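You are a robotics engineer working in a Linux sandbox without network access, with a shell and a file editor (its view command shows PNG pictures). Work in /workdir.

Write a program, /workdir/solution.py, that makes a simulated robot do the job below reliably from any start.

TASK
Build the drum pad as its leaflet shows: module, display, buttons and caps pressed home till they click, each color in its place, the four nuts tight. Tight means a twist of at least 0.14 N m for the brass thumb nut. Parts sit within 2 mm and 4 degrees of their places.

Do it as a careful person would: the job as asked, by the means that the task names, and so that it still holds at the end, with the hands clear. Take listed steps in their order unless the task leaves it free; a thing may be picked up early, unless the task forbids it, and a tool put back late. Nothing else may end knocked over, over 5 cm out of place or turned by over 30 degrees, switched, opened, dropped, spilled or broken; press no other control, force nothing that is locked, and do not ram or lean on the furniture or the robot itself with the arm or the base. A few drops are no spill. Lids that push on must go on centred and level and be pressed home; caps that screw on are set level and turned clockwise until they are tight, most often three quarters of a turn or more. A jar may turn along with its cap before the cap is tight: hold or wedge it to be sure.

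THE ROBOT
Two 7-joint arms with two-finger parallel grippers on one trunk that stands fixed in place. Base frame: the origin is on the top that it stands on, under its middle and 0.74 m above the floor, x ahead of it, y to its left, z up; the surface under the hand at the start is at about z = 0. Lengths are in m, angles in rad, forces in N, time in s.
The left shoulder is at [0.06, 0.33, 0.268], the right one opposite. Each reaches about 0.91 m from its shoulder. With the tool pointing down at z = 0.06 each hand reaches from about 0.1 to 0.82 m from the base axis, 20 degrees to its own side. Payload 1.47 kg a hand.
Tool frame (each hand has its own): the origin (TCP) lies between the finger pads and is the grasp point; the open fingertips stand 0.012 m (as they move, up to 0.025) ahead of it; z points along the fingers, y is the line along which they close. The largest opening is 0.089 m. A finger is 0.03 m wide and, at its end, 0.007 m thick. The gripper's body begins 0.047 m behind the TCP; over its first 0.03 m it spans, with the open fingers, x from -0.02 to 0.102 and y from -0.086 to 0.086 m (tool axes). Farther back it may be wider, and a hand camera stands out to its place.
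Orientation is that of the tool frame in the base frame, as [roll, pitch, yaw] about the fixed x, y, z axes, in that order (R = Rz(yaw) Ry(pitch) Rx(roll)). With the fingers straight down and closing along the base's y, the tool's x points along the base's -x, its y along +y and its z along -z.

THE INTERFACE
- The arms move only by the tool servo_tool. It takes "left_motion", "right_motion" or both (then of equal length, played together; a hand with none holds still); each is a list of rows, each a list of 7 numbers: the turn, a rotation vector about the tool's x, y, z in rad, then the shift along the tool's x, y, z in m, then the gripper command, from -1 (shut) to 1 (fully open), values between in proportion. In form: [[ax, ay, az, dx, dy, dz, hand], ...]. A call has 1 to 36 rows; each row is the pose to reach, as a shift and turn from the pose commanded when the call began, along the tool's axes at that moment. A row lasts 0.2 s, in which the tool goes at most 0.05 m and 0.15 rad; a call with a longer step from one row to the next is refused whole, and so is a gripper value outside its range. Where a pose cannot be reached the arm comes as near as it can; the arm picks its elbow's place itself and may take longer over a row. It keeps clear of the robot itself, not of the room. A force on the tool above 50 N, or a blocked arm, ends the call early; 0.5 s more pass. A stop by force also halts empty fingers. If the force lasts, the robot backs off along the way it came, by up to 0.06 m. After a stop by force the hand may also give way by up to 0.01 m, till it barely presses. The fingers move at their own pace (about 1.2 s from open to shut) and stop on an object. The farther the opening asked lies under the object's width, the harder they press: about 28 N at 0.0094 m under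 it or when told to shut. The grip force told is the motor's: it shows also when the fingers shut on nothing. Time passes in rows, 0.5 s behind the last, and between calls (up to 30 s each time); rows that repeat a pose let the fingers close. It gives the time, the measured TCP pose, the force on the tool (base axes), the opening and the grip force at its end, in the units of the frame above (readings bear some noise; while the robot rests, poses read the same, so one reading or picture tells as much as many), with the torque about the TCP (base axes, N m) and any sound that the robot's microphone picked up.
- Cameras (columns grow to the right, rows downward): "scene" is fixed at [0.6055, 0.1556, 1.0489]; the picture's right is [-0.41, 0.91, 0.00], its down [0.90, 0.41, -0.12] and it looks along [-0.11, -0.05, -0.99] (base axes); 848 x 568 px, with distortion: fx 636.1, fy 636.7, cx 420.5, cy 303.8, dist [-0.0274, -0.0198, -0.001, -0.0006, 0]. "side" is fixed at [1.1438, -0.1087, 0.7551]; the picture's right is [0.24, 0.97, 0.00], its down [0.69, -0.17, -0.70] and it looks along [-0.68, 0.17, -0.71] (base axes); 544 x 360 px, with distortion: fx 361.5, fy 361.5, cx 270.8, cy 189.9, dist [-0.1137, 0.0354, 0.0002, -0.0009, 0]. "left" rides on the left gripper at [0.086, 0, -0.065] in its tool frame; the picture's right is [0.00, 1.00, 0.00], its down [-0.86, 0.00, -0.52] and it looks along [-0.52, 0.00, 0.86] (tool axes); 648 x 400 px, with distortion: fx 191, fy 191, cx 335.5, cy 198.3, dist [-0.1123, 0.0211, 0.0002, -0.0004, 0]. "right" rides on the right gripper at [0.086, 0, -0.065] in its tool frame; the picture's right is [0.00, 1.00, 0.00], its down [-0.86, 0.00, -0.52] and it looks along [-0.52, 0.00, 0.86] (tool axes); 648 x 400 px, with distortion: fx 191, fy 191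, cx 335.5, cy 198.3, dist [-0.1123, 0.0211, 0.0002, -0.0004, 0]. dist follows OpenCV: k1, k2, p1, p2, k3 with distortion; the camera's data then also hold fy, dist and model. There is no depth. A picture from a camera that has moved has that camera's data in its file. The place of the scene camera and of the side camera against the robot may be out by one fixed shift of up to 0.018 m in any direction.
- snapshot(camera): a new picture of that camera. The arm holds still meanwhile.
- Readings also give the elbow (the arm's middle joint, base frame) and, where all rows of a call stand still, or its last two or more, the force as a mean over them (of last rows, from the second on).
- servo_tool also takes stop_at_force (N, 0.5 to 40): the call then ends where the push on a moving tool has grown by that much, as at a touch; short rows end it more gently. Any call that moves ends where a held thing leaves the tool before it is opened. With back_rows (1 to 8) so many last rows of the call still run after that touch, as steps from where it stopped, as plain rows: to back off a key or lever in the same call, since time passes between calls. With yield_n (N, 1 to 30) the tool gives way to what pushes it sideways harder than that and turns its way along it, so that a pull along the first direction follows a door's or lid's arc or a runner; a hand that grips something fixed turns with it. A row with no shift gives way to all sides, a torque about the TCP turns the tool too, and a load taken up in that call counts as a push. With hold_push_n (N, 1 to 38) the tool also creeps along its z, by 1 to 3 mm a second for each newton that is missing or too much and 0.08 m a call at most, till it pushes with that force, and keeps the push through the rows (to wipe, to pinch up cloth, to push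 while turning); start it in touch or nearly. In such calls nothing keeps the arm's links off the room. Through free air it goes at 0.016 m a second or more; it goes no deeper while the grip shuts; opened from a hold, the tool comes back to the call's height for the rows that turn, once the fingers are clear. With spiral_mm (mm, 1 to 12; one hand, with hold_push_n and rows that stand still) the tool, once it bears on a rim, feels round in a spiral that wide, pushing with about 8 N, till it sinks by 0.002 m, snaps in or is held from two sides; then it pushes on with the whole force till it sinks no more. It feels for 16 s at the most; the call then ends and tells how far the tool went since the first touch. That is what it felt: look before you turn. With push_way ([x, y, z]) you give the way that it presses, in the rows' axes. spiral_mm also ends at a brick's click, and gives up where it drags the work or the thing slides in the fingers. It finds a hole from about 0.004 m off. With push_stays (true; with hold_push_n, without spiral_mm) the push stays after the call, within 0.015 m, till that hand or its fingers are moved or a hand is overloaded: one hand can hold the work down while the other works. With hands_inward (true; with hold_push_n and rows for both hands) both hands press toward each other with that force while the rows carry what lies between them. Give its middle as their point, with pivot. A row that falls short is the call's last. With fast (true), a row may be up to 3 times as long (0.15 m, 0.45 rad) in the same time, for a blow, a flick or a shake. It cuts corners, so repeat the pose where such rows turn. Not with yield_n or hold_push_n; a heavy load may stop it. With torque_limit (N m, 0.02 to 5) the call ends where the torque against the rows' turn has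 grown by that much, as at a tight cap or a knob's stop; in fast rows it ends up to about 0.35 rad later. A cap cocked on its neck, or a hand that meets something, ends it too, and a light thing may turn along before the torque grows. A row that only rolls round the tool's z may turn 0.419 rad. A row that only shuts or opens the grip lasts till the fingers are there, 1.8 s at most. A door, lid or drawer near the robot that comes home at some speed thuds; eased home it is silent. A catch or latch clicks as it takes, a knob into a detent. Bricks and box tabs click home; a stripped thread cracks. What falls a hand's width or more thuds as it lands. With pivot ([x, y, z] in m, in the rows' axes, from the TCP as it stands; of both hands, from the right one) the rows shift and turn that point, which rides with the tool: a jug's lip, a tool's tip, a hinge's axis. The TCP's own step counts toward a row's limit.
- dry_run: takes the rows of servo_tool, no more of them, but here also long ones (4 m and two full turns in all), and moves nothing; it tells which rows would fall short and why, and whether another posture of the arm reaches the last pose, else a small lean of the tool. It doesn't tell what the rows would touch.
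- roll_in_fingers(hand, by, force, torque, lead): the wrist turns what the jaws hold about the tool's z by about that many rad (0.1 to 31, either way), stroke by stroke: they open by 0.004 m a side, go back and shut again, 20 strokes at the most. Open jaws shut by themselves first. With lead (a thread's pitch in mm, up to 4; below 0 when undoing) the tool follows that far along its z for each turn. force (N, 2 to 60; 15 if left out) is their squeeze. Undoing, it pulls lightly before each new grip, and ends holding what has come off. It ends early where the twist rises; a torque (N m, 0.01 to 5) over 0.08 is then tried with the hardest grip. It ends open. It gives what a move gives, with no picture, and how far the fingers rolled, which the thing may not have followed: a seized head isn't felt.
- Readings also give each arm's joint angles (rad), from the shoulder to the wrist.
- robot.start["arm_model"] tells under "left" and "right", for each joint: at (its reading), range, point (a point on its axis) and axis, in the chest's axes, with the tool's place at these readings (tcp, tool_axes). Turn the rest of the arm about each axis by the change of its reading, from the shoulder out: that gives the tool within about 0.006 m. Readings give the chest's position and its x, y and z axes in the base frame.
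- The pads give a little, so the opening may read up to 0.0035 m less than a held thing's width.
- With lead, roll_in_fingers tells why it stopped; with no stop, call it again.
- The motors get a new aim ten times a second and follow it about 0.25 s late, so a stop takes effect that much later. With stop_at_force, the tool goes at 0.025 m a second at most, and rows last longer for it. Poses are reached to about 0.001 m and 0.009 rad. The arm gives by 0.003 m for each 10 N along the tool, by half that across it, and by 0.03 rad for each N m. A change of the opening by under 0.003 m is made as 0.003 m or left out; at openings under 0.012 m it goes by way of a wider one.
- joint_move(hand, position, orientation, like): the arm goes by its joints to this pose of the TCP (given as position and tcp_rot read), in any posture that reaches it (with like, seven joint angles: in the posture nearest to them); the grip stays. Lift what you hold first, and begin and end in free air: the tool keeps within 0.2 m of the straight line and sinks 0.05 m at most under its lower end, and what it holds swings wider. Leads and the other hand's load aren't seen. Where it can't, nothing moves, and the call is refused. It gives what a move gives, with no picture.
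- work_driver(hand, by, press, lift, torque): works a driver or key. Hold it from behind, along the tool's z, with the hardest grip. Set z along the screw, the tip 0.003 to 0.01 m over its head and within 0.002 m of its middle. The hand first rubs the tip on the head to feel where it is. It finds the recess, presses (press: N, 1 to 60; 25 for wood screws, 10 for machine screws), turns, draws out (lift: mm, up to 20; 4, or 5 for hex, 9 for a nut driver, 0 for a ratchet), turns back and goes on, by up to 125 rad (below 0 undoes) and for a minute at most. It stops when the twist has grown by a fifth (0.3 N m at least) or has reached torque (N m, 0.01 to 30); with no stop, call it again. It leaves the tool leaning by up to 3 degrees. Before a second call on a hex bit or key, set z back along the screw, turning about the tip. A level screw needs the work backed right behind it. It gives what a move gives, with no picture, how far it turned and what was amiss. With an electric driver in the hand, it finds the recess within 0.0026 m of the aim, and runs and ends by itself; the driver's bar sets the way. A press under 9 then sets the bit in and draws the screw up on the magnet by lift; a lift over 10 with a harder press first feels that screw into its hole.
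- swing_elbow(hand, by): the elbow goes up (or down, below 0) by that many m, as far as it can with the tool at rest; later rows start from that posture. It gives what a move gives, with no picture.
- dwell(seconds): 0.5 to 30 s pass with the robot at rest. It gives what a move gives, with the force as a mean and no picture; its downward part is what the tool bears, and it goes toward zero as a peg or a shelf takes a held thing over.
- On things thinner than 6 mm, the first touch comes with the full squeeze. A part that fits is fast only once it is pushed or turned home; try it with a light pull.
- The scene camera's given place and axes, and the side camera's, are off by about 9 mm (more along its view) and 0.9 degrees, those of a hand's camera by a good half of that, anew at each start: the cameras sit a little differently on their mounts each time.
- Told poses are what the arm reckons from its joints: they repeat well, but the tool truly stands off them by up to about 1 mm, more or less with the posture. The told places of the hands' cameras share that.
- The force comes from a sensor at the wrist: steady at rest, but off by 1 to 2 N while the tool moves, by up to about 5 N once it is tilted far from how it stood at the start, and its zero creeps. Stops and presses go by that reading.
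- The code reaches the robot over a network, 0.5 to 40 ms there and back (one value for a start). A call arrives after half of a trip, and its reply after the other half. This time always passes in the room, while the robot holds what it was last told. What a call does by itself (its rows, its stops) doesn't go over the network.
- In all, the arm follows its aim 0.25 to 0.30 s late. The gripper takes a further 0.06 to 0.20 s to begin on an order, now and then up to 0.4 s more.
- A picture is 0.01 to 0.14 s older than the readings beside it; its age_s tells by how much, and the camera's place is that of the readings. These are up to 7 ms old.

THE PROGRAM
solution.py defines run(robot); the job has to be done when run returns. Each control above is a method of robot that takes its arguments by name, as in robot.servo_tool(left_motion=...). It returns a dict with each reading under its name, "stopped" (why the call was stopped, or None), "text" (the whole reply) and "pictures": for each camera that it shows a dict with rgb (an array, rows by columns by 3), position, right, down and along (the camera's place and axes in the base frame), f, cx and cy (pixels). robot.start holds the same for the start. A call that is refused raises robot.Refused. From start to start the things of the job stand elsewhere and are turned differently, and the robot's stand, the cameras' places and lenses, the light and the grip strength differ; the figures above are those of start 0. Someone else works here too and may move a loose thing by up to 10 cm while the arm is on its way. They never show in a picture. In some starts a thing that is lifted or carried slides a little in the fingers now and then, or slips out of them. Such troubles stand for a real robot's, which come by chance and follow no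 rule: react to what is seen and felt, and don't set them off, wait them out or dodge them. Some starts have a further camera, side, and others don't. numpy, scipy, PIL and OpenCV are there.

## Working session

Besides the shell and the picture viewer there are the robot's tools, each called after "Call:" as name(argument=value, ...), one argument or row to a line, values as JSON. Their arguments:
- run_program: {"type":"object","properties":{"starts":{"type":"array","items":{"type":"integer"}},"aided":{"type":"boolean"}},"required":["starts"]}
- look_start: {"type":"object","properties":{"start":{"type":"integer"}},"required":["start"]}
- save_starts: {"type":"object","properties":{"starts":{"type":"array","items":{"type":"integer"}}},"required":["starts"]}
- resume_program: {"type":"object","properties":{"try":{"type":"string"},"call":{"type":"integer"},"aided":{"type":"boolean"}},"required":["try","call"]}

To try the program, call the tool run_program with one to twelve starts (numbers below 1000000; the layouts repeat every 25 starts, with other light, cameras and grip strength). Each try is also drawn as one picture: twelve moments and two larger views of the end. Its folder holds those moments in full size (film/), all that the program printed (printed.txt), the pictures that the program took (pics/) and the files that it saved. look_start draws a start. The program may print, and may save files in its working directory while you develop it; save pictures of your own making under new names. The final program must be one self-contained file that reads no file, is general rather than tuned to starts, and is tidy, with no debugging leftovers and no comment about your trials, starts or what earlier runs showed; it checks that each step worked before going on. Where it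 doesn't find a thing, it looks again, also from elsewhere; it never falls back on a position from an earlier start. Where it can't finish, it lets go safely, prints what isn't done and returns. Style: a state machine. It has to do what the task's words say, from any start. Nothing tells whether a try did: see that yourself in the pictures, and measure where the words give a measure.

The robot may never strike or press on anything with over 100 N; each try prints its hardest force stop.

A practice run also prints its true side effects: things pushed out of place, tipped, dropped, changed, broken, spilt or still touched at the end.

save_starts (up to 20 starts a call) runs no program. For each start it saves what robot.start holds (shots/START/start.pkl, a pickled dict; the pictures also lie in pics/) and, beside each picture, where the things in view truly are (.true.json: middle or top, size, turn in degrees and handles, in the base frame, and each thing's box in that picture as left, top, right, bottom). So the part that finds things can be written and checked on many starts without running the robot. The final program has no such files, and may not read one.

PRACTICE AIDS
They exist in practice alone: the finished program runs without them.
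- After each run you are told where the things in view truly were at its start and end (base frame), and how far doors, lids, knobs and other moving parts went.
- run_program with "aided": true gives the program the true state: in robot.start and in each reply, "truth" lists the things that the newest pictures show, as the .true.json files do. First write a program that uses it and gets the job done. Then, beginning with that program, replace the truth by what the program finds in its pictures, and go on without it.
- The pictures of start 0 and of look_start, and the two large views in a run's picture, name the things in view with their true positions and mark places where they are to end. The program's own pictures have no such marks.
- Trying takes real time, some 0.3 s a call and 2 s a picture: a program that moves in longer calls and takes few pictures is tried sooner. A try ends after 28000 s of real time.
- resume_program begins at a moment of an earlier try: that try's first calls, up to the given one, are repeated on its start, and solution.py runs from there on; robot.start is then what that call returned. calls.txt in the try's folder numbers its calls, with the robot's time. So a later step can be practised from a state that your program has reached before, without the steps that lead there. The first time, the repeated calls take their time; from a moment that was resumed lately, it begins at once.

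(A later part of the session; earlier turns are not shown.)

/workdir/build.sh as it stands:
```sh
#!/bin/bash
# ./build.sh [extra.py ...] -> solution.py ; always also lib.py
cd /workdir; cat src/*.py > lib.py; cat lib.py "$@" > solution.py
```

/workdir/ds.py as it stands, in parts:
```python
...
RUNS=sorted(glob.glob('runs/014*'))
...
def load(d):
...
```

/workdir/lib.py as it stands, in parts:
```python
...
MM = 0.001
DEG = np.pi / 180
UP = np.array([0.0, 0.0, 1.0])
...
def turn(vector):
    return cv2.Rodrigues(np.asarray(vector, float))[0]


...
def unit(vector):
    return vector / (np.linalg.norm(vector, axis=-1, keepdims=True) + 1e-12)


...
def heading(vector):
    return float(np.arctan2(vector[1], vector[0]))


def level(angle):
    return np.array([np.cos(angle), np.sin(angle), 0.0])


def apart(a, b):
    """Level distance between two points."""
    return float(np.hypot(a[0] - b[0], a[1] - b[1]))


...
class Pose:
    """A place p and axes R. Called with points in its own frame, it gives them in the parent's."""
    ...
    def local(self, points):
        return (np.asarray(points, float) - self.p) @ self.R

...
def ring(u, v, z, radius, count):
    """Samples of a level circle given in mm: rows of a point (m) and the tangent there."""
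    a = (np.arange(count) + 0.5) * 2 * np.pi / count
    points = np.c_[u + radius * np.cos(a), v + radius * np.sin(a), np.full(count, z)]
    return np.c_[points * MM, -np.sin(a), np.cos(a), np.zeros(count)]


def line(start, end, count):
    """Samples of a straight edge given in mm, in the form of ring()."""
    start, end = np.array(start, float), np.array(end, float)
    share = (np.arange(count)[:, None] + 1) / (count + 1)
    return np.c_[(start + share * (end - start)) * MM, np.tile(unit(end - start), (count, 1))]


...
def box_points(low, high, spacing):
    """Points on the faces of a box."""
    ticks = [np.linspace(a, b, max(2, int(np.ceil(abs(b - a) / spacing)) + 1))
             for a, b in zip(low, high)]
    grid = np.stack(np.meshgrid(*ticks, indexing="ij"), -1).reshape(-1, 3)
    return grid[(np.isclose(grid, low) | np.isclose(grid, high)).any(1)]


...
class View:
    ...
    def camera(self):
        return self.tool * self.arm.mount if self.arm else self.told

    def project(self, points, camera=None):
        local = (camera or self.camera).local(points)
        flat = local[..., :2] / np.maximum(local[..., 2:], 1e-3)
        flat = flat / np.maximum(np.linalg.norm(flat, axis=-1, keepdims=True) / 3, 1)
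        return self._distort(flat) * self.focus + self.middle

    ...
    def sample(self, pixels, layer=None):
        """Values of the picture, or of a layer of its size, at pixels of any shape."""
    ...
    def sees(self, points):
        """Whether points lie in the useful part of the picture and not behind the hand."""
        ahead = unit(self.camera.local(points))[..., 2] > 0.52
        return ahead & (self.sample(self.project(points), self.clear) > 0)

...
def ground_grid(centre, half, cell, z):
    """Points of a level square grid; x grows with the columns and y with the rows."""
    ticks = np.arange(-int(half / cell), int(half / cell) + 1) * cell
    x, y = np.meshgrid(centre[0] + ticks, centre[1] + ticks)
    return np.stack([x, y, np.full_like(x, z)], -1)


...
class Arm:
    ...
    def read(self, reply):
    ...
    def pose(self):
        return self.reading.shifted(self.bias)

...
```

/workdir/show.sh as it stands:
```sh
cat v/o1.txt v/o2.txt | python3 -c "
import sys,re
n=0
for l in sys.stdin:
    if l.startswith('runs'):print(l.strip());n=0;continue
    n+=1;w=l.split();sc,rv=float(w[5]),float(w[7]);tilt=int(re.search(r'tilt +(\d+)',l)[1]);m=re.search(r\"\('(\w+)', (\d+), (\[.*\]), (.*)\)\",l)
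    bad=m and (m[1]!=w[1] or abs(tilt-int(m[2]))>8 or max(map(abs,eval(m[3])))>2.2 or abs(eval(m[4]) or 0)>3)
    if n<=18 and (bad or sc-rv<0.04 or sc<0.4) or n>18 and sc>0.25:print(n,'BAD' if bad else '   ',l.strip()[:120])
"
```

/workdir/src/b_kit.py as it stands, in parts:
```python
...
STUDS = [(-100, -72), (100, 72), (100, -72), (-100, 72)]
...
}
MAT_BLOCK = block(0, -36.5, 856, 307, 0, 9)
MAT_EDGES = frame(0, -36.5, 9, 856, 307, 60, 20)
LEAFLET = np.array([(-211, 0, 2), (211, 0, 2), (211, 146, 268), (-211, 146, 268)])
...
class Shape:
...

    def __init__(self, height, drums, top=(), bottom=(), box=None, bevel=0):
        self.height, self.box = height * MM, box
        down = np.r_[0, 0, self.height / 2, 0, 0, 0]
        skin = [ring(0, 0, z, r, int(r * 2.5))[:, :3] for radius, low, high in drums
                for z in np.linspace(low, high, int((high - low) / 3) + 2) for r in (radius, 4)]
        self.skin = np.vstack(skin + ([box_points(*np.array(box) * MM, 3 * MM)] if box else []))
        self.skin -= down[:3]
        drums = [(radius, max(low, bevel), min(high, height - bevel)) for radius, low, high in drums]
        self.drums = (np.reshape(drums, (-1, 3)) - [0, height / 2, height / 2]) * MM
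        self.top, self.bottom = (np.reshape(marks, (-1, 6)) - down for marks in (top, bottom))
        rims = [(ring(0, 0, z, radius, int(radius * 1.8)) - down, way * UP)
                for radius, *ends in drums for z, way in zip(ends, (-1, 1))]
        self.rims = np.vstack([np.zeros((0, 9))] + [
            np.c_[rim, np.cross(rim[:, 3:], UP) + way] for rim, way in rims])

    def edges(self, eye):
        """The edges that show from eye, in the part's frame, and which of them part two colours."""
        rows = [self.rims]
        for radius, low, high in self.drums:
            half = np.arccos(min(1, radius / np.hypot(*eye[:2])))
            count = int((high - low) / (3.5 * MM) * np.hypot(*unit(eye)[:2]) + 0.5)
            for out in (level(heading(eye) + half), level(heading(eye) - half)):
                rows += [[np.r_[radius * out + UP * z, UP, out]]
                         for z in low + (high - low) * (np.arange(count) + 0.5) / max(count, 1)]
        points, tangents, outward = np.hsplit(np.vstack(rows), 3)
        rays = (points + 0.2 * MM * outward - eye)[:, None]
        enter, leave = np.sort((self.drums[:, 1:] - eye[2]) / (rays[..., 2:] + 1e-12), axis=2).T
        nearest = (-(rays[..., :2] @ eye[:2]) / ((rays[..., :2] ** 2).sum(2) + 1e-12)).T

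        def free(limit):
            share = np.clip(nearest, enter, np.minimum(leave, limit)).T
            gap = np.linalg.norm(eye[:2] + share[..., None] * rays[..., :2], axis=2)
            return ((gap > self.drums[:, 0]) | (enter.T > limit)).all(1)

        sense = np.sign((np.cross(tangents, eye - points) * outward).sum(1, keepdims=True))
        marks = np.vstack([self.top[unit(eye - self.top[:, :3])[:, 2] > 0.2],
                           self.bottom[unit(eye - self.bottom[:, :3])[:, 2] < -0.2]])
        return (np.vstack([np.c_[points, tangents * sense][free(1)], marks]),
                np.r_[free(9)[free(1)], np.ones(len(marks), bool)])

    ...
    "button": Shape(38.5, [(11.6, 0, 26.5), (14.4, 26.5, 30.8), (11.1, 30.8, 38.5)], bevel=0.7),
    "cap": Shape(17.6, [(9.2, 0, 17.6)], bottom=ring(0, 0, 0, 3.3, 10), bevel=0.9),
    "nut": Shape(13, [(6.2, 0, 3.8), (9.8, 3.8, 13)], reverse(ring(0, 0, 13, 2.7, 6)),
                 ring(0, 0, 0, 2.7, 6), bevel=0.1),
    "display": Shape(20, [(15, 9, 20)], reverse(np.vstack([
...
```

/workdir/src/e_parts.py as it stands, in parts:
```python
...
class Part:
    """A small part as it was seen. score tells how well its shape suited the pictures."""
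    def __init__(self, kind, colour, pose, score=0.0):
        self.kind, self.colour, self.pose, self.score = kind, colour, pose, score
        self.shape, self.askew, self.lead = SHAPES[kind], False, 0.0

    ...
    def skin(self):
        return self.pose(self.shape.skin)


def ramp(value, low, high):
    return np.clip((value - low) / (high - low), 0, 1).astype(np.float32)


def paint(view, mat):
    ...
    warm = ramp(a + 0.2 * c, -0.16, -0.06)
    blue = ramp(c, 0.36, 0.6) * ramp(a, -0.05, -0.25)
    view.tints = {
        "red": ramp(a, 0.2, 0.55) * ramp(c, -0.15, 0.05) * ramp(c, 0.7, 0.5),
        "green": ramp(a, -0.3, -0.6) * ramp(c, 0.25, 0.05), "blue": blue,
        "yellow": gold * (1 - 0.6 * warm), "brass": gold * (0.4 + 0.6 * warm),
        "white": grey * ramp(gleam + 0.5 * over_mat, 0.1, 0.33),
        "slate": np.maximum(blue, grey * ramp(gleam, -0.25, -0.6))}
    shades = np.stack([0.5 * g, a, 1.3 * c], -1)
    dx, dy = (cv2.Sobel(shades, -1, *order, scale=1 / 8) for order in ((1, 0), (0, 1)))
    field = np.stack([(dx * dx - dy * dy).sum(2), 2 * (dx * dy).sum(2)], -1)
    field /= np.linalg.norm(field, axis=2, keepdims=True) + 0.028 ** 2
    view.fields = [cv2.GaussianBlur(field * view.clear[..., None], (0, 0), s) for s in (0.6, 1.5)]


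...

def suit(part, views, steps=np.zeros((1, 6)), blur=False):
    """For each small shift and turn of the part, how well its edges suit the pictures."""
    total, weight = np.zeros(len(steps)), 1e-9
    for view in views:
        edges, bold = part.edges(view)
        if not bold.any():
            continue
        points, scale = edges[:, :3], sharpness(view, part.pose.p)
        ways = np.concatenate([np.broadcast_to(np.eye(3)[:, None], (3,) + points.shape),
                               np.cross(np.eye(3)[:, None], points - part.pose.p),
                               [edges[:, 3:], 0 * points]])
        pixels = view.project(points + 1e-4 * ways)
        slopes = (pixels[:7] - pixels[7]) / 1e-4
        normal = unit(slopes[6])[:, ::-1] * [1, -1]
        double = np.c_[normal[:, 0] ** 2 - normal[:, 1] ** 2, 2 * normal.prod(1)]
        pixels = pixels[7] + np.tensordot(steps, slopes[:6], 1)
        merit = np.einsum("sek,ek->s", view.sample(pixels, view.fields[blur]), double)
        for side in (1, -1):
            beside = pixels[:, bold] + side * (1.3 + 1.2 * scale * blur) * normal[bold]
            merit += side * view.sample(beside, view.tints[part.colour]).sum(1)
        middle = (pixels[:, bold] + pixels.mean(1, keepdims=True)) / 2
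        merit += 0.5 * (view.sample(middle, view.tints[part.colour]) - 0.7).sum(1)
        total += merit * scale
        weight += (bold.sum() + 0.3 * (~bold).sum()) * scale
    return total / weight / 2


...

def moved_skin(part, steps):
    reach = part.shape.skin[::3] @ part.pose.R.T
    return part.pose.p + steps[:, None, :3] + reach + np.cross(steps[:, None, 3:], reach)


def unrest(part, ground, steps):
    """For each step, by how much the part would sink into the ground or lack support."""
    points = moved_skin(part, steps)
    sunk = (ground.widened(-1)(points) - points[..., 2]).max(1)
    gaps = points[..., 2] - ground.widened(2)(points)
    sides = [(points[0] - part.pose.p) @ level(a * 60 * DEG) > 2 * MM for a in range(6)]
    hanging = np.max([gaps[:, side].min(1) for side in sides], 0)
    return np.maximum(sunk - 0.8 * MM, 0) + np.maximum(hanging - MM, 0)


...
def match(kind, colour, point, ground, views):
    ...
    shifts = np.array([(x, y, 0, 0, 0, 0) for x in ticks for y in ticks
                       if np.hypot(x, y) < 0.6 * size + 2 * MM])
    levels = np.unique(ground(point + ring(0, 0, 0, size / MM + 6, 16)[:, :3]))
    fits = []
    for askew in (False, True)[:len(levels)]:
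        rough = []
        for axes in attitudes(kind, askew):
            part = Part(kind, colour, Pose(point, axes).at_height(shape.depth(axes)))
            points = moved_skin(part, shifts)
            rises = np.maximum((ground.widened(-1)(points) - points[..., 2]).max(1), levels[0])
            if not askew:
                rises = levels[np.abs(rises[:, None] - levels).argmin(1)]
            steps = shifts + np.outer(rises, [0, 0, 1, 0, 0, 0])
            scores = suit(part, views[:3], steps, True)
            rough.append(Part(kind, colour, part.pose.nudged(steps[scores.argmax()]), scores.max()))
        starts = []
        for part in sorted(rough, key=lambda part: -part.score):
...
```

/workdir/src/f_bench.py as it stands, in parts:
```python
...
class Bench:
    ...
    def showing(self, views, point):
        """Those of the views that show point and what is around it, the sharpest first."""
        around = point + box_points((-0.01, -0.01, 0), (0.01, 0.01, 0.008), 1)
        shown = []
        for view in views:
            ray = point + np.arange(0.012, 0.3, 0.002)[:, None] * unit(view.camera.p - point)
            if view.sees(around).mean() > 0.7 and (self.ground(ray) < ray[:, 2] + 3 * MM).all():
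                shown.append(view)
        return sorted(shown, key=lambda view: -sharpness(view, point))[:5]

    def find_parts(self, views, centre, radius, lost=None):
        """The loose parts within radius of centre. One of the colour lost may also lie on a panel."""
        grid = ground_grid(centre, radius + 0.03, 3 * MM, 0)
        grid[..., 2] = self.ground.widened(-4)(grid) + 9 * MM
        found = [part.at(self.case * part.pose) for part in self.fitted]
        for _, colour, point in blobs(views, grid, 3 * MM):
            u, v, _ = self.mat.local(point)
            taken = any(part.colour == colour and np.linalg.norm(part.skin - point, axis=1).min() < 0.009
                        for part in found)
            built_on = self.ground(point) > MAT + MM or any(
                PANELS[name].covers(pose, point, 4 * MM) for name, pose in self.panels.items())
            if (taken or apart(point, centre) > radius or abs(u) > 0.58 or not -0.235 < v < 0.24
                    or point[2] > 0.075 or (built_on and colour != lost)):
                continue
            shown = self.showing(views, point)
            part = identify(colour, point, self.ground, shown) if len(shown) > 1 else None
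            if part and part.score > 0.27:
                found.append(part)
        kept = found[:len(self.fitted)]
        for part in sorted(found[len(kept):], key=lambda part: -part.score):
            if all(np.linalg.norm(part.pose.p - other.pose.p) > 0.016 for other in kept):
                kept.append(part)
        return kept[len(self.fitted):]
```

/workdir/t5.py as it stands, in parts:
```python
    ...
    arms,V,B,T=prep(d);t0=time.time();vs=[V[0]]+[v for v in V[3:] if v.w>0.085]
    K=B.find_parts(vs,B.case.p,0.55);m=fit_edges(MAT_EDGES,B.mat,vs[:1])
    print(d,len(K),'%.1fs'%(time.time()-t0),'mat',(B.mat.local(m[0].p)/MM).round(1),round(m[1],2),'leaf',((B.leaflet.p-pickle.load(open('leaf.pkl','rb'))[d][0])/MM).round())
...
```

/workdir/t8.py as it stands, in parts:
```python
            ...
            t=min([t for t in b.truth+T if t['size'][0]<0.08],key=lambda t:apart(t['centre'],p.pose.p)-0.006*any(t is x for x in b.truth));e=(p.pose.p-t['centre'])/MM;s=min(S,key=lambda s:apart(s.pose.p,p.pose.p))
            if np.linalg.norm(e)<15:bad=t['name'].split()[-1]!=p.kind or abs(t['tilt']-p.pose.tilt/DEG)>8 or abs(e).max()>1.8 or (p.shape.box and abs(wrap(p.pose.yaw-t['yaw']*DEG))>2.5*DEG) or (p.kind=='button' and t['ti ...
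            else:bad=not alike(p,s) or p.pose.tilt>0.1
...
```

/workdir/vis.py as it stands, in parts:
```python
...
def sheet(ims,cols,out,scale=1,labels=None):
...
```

View /workdir/v/a.png

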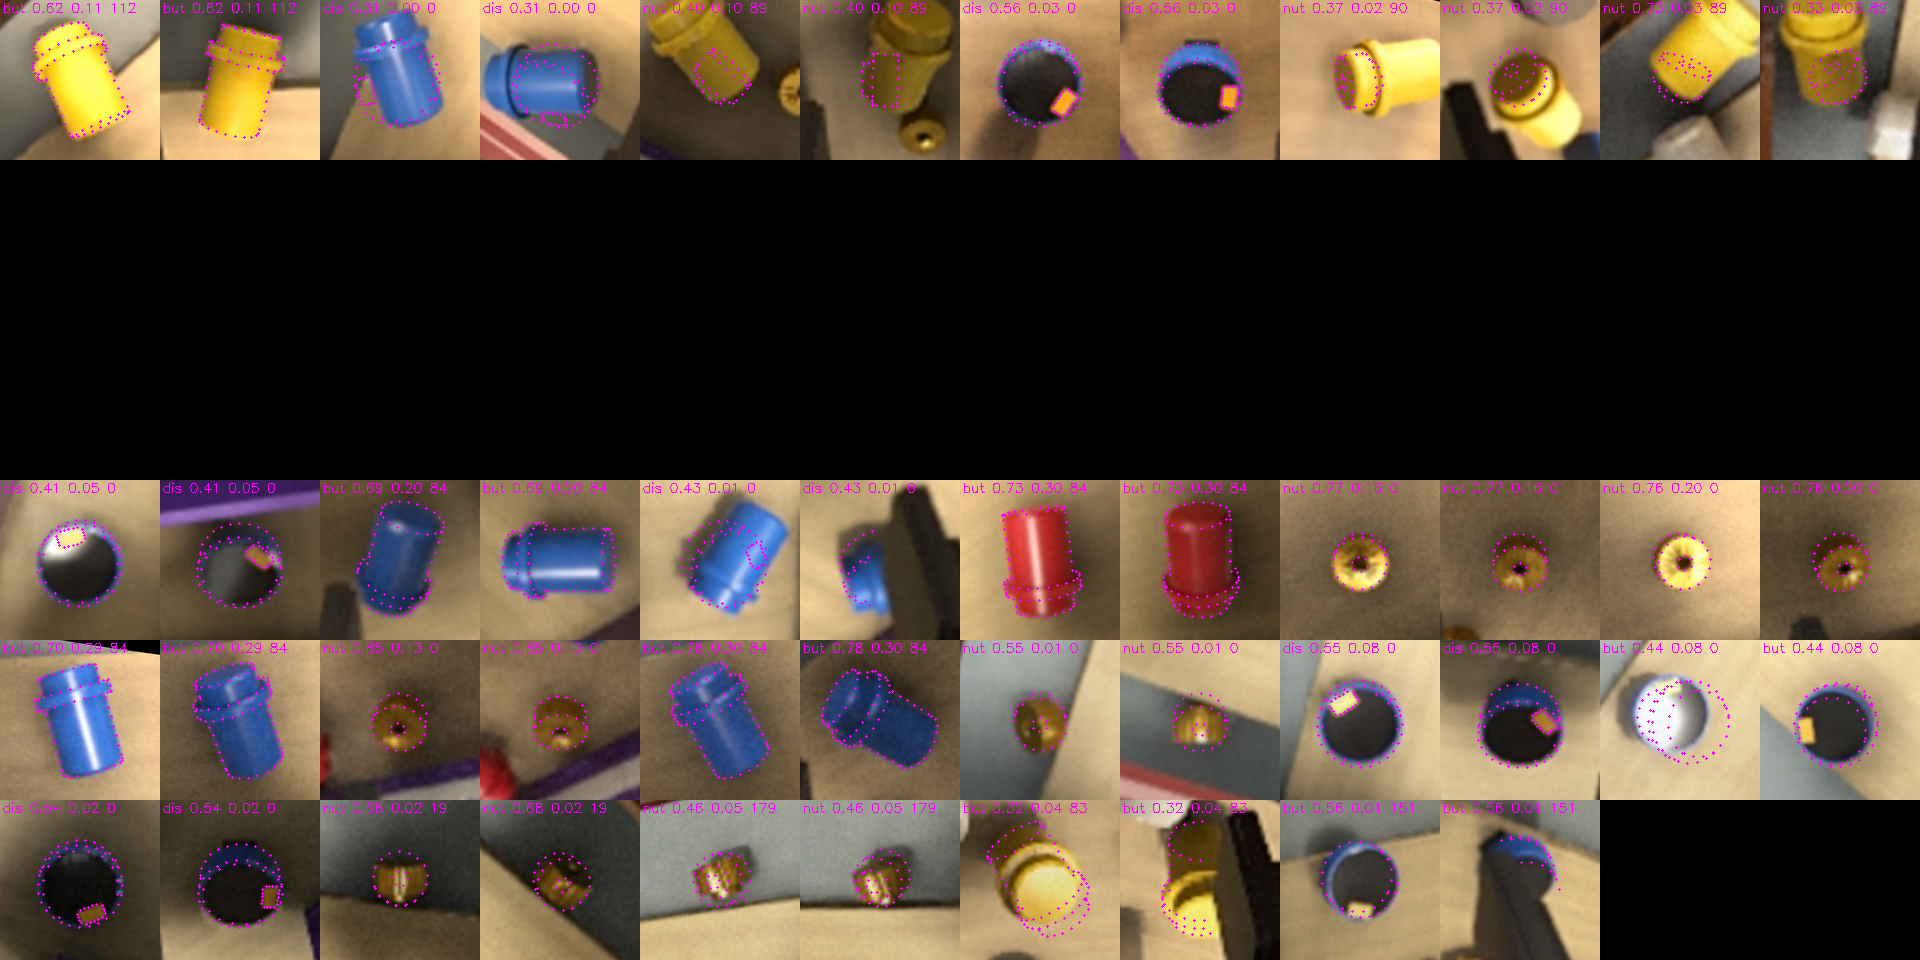

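```bash
cd /workdir; python3 - <<'E'
s=open('src/b_kit.py').read()
s=s.replace('''    def __init__(self, height, drums, top=(), bottom=(), box=None, bevel=0):
        self.height, self.box = height * MM, box
''','''    def __init__(self, height, drums, top=(), bottom=(), box=None, bevel=0, holes=()):
        self.height, self.box, self.holes = height * MM, box, holes
''')
s=s.replace('''            for out in (level(heading(eye) + half), level(heading(eye) - half)):
''','''            for share in (-1, -0.5, -0.17, 0.17, 0.5, 1) if self.holes else (-1, 1):
                out = level(heading(eye) + share * half)
''')
s=s.replace('''bottom=ring(0, 0, 0, 3.3, 10), bevel=0.9)''','''bottom=ring(0, 0, 0, 3.3, 8), bevel=0.9, holes=(-1,))''')
s=s.replace('''ring(0, 0, 0, 2.7, 6), bevel=0.1)''','''ring(0, 0, 0, 2.7, 6), bevel=0.1, holes=(-1, 1))''')
open('src/b_kit.py','w').write(s)
s=open('src/e_parts.py').read()
s=s.replace('''    shades = np.stack''','''    view.shade = g
    shades = np.stack''')
s=s.replace('''def suit(part''','''def hole_merit(part, view, steps):
    """For each step, whether the end that faces the view is dark in its middle as it should be."""
    eye = unit(part.pose.local(view.camera.p))
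    end = np.sign(eye[2])
    reach = np.r_[[np.zeros(3)], ring(0, 0, 0, 5.5, 6)[:, :3]] + UP * end * part.shape.height / 2
    points = shifted_points(part, reach, steps)
    shades = view.sample(view.project(points), view.shade)
    dark = ramp(np.median(shades[:, 1:], axis=1) - shades[:, 0], 0.08, 0.4)
    merit = 2 * dark - 1 if end in part.shape.holes else -dark
    return merit * ramp(abs(eye[2]), 0.25, 0.55) * view.sees(points[0]).all()


def suit(part''')
s=s.replace('''        total += merit * scale
''','''        if part.shape.holes and not blur:
            merit += 5 * hole_merit(part, view, steps)
        total += merit * scale
''')
a=s.index('def moved_skin(');b=s.index('def unrest(')
s=s[:a]+s[b:]
s=s.replace('''def hole_merit(''','''def shifted_points(part, points, steps):
    """Points of the part after each small shift and turn of it."""
    reach = points @ part.pose.R.T
    return part.pose.p + steps[:, None, :3] + reach + np.cross(steps[:, None, 3:], reach)


def hole_merit(''')
s=s.replace("moved_skin(part, steps)","shifted_points(part, part.shape.skin[::3], steps)").replace("moved_skin(part, shifts)","shifted_points(part, shape.skin[::3], shifts)")
open('src/e_parts.py','w').write(s)
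s=open('src/f_bench.py').read()
s=s.replace("box_points((-0.01, -0.01, 0), (0.01, 0.01, 0.008), 1)","box_points((-0.012, -0.012, 0), (0.012, 0.012, 0.012), 0.012)").replace("mean() > 0.7 and","mean() > 0.85 and")
s=s.replace("grid = ground_grid(centre, radius + 0.03, 3 * MM, 0)","grid = ground_grid(centre, radius + 0.05, 3 * MM, 0)")
s=s.replace("apart(point, centre) > radius or abs(u)","apart(point, centre) > radius + 0.02 or abs(u)")
s=s.replace("        return kept[len(self.fitted):]","        return [part for part in kept[len(self.fitted):] if apart(part.pose.p, centre) < radius]")
open('src/f_bench.py','w').write(s)
E
./build.sh; sed -i 's/abs(e).max()>1.8/abs(e).max()>2.4/' t8.py
export OMP_NUM_THREADS=1 OPENBLAS_NUM_THREADS=1; (python3 t5.py 0 6 > v/o1.txt &  python3 t5.py 6 12 > v/o2.txt; wait); bash show.sh | grep -v display | cut -c1-110;(python3 t8.py 0 6 > v/o1.txt &  python3 t8.py 6 12 > v/o2.txt; wait); cat v/o1.txt v/o2.txt | cut -c1-125; python3 -c "
import vis;vis.sheet(['v/c0.png','v/c6.png'],1,'v/a.png')"
```

```text
runs/014_start25 18 34.9s mat [-0.6  1.3  0. ] 0.87 leaf [-0.  0. -0.]
16 BAD yellow button  ask 1 sc 0.54 rival 0.51 tilt 156 ('button', 113, [3.0, 1.3, 4.8], '')
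runs/014_start27 18 35.5s mat [-0.7  0.8  0. ] 0.68 leaf [-0. -1. -0.]
9     green  cap     ask 0 sc 0.70 rival 0.69 tilt  90 [ -23. -209.    9.]
16 BAD brass  nut     ask 0 sc 0.61 rival 0.60 tilt   0 ('nut', 180, [0.2, -1.9, -0.5], '')
18 BAD white  button  ask 0 sc 0.36 rival 0.33 tilt  84 ('button', 0, [-5.4, 5.9, -5.5], '')
runs/014_start29 18 29.4s mat [0.9 0.9 0. ] 0.79 leaf [-1. -1. -0.]
10     red    cap     ask 1 sc 0.71 rival 0.68 tilt  82 [-114. -205.   10.]
14     yellow cap     ask 0 sc 0.65 rival 0.62 tilt  89 [-341. -209.    9.]
runs/014_start30 18 26.8s mat [-1.  -1.2 -0. ] 0.66 leaf [0. 1. 0.]
runs/014_start31 18 26.0s mat [-1.1 -0.3  0. ] 0.46 leaf [-2.  0. -0.]
11     yellow cap     ask 0 sc 0.63 rival 0.62 tilt  90 [-338. -209.    9.]
runs/014_start34 18 25.4s mat [-0.8  1.4  0. ] 0.72 leaf [ 1.  0. -0.]
runs/014_start35 18 30.4s mat [0.5 1.8 0. ] 0.92 leaf [ -0. -11.  -0.]
runs/014_start36 18 29.8s mat [-0.9  0.9  0. ] 0.57 leaf [ 0. -0. -0.]
4     red    cap     ask 0 sc 0.77 rival 0.75 tilt  90 [ -93. -206.    9.]
runs/014_start37 18 32.5s mat [-0.4  1.1  0. ] 0.72 leaf [-1.  0. -0.]
3     red    cap     ask 0 sc 0.76 rival 0.74 tilt  90 [-268. -212.    9.]
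14     brass  nut     ask 1 sc 0.54 rival 0.51 tilt  56 ('nut', 54, [-0.6, 0.8, 0.2], '')
18 BAD white  button  ask 0 sc 0.33 rival 0.28 tilt  84 ('button', 106, [-0.7, 2.8, -3.5], '')
runs/014_start38 18 26.8s mat [0.5 1.1 0. ] 0.86 leaf [ 0. -1. -0.]
runs/014_start47 18 26.7s mat [-0.   1.3  0. ] 0.81 leaf [ 0.  0. -0.]
12 BAD red    button  ask 0 sc 0.64 rival 0.37 tilt  84 ('button', 84, [-4.1, 0.8, -0.5], '')
15 BAD blue   button  ask 0 sc 0.56 rival 0.36 tilt  84 ('button', 84, [-4.1, 1.4, -0.5], '')
18 BAD white  button  ask 0 sc 0.45 rival 0.30 tilt  84 ('button', 84, [-3.8, 0.5, -0.5], '')
runs/014_start48 18 29.5s mat [-1.3 -0.5  0. ] 0.5 leaf [-1. -0. -0.]
6     blue   cap     ask 0 sc 0.72 rival 0.68 tilt  90 [-307. -217.    9.]
runs/014_start25
T BAD 0 3.9s  yellow button  ask 1 sc 0.62 rival 0.51 tilt 112 ('button', 113, [-0.3, -0.5, -1.0], '')
runs/014_start27
T     1 0.8s  brass  nut     ask 0 sc 0.67 rival 0.65 tilt 179 ('nut', 180, [0.1, -0.3, -0.5], '')
runs/014_start29
runs/014_start30
  BAD 2 4.6s  brass  nut     ask 0 sc 0.29 rival 0.26 tilt  89 [  62. -121.   19.]
runs/014_start31
T     3 1.9s  slate  display ask 0 sc 0.56 rival 0.53 tilt   0 ('display', 0, [0.1, -1.1, -0.0], 0)
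runs/014_start34
runs/014_start35
T BAD 0 0.5s  slate  display ask 0 sc 0.41 rival 0.36 tilt   0 ('display', 0, [-0.9, 0.6, -0.0], -3)
runs/014_start36
runs/014_start37
T BAD 1 3.8s  brass  nut     ask 0 sc 0.46 rival 0.38 tilt   0 ('nut', 54, [0.4, 2.1, -3.5], '')
T BAD 2 5.0s  slate  display ask 0 sc 0.55 rival 0.46 tilt   0 ('display', 0, [-0.7, 1.7, 0.0], -3)
  BAD 3 2.3s  white  button  ask 0 sc 0.44 rival 0.36 tilt   0 ('display', 0, [-2.7, -1.1, 9.2], '')
runs/014_start38
T     4 3.8s  slate  display ask 0 sc 0.54 rival 0.52 tilt   0 ('display', 0, [0.6, -0.1, -0.0], -1)
runs/014_start47
runs/014_start48
```

```bash
cd /workdir; sed -i 's/MAT_BLOCK = block(0, -36.5, 856, 307, 0, 9)/MAT_BLOCK = block(0, -35.5, 856, 307, 0, 9)/; /^MAT_EDGES/d' src/b_kit.py; sed -i 's/widened(-1)/widened(-3)/g; s/ground.widened(2)(points)/ground.widened(3)(points)/' src/e_parts.py; sed -i 's/;m=fit_edges(MAT_EDGES,B.mat,vs\[:1\])//; s/,.mat.,(B.mat.local(m.*$/)/' t5.py; ./build.sh; cat > t7.py <<'E'
from t5 import *
np.set_printoptions(precision=3,suppress=True,linewidth=150)
arms,V,W,T=load(RUNS[0])
for a in arms.values():
    print(a.limits.T)
    link=Pose();q=np.array([0,0,0,np.pi/2,0,np.pi/2,0])
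    for pivot,hinge,angle in zip(a.pivots,a.hinges,q-a.zero):
        print(link(pivot)-a.shoulder,link.R@hinge);R=turn(hinge*angle);link=link*Pose(pivot-R@pivot,R)
    print((link*a.tool).p-a.shoulder,(link*a.tool).R.ravel())
for d in RUNS:
    arms,V,W,T=load(d);S=[Part(k,c,Pose(p,R),s) for k,c,p,R,s in pickle.load(open('v/parts_'+d[-2:]+'.pkl','rb'))]
    L=Pose(*pickle.load(open('v/leaf_'+d[-2:]+'.pkl','rb')));top=L(line(LEAFLET[2],LEAFLET[3],60)[:,:3])
    f=lambda p:tuple(round(apart(p,a.shoulder)*100) for a in arms.values())
    print(d[-2:],'leaf',[round(min(apart(t,a.shoulder) for t in top)*100) for a in arms.values()],'studs',[f(W['case'](np.array([u,v,0])*MM)) for u,v in STUDS],'plate',f(W['plate'].p),'board',f(W['board'].p),[(s.kind[:3],round(s.pose.tilt/DEG),f(s.pose.p)) for s in S if not any(26<r<65 for r in f(s.pose.p))])
E
python3 t7.py
```

```text
[[-3.054 -2.025 -3.054 -0.052 -3.054 -1.658 -3.054]
 [ 3.054  2.059  3.054  3.159  3.054  3.107  3.054]]
[0. 0. 0.] [ 0.  0. -1.]
[0. 0. 0.] [-0.  1.  0.]
[ 0.    -0.     0.293] [-0.  0. -1.]
[0.053 0.    0.293] [-0.  1.  0.]
[0.395 0.    0.371] [-1. -0.  0.]
[0.395 0.    0.371] [-0.  1.  0.]
[0.471 0.    0.274] [-0. -0.  1.]
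[0.471 0.    0.124] [ 1.  0.  0.  0. -1.  0.  0. -0. -1.]
[[-3.054 -2.025 -3.054 -0.052 -3.054 -1.658 -3.054]
 [ 3.054  2.059  3.054  3.159  3.054  3.107  3.054]]
[0. 0. 0.] [0. 0. 1.]
[-0.  0.  0.] [-0.  1.  0.]
[ 0.    -0.     0.293] [ 0. -0.  1.]
[ 0.053 -0.     0.293] [-0.  1. -0.]
[0.395 0.    0.371] [ 1.  0. -0.]
[0.395 0.    0.371] [-0.  1. -0.]
[0.471 0.    0.273] [-0.  0. -1.]
[0.471 0.    0.124] [ 1.  0. -0.  0. -1.  0. -0. -0. -1.]
25 leaf [45, 14] studs [(61, 56), (41, 41), (41, 55), (60, 43)] plate (80, 57) board (22, 51) [('cap', 0, (84, 71)), ('but', 0, (16, 67)), ('cap', 27, (71, 71)), ('cap', 3, (67, 69)), ('but', 0, (21, 72)), ('but', 84, (24, 65)), ('nut', 49, (76, 72)), ('cap', 0, (88, 75))]
27 leaf [50, 12] studs [(65, 53), (47, 35), (45, 50), (66, 40)] plate (85, 56) board (28, 44) [('cap', 0, (78, 68)), ('cap', 0, (93, 73)), ('dis', 25, (71, 67)), ('but', 84, (21, 66))]
29 leaf [32, 14] studs [(73, 51), (49, 48), (60, 59), (64, 37)] plate (84, 41) board (42, 64) [('cap', 90, (101, 65)), ('but', 84, (71, 68))]
30 leaf [20, 15] studs [(73, 51), (49, 48), (60, 59), (65, 37)] plate (84, 41) board (42, 64) [('but', 111, (72, 70))]
31 leaf [21, 13] studs [(73, 51), (49, 48), (60, 59), (65, 37)] plate (84, 41) board (42, 64) []
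34 leaf [39, 14] studs [(61, 56), (41, 41), (41, 55), (60, 43)] plate (80, 57) board (22, 51) [('cap', 0, (85, 75)), ('nut', 0, (77, 71)), ('mod', 0, (70, 68)), ('but', 0, (16, 66)), ('cap', 0, (85, 69)), ('but', 84, (23, 73))]
35 leaf [21, 12] studs [(66, 54), (43, 55), (55, 65), (56, 42)] plate (76, 40) board (39, 72) [('mod', 16, (78, 65)), ('but', 84, (65, 71))]
36 leaf [38, 12] studs [(73, 51), (49, 48), (60, 59), (65, 37)] plate (84, 41) board (42, 64) [('nut', 0, (68, 71))]
37 leaf [54, 13] studs [(65, 53), (46, 35), (45, 50), (66, 40)] plate (85, 56) board (28, 44) [('cap', 0, (77, 68)), ('cap', 90, (84, 73)), ('cap', 0, (88, 68)), ('mod', 30, (72, 67)), ('but', 84, (25, 69))]
38 leaf [28, 13] studs [(81, 50), (56, 42), (66, 54), (73, 35)] plate (93, 44) board (47, 56) [('but', 0, (68, 66))]
47 leaf [21, 12] studs [(73, 51), (49, 48), (60, 59), (65, 37)] plate (84, 41) board (42, 64) [('dis', 0, (69, 70))]
48 leaf [35, 12] studs [(73, 51), (49, 48), (60, 59), (65, 37)] plate (84, 41) board (42, 64) [('cap', 90, (98, 65)), ('but', 89, (66, 74)), ('dis', 0, (68, 70))]
```

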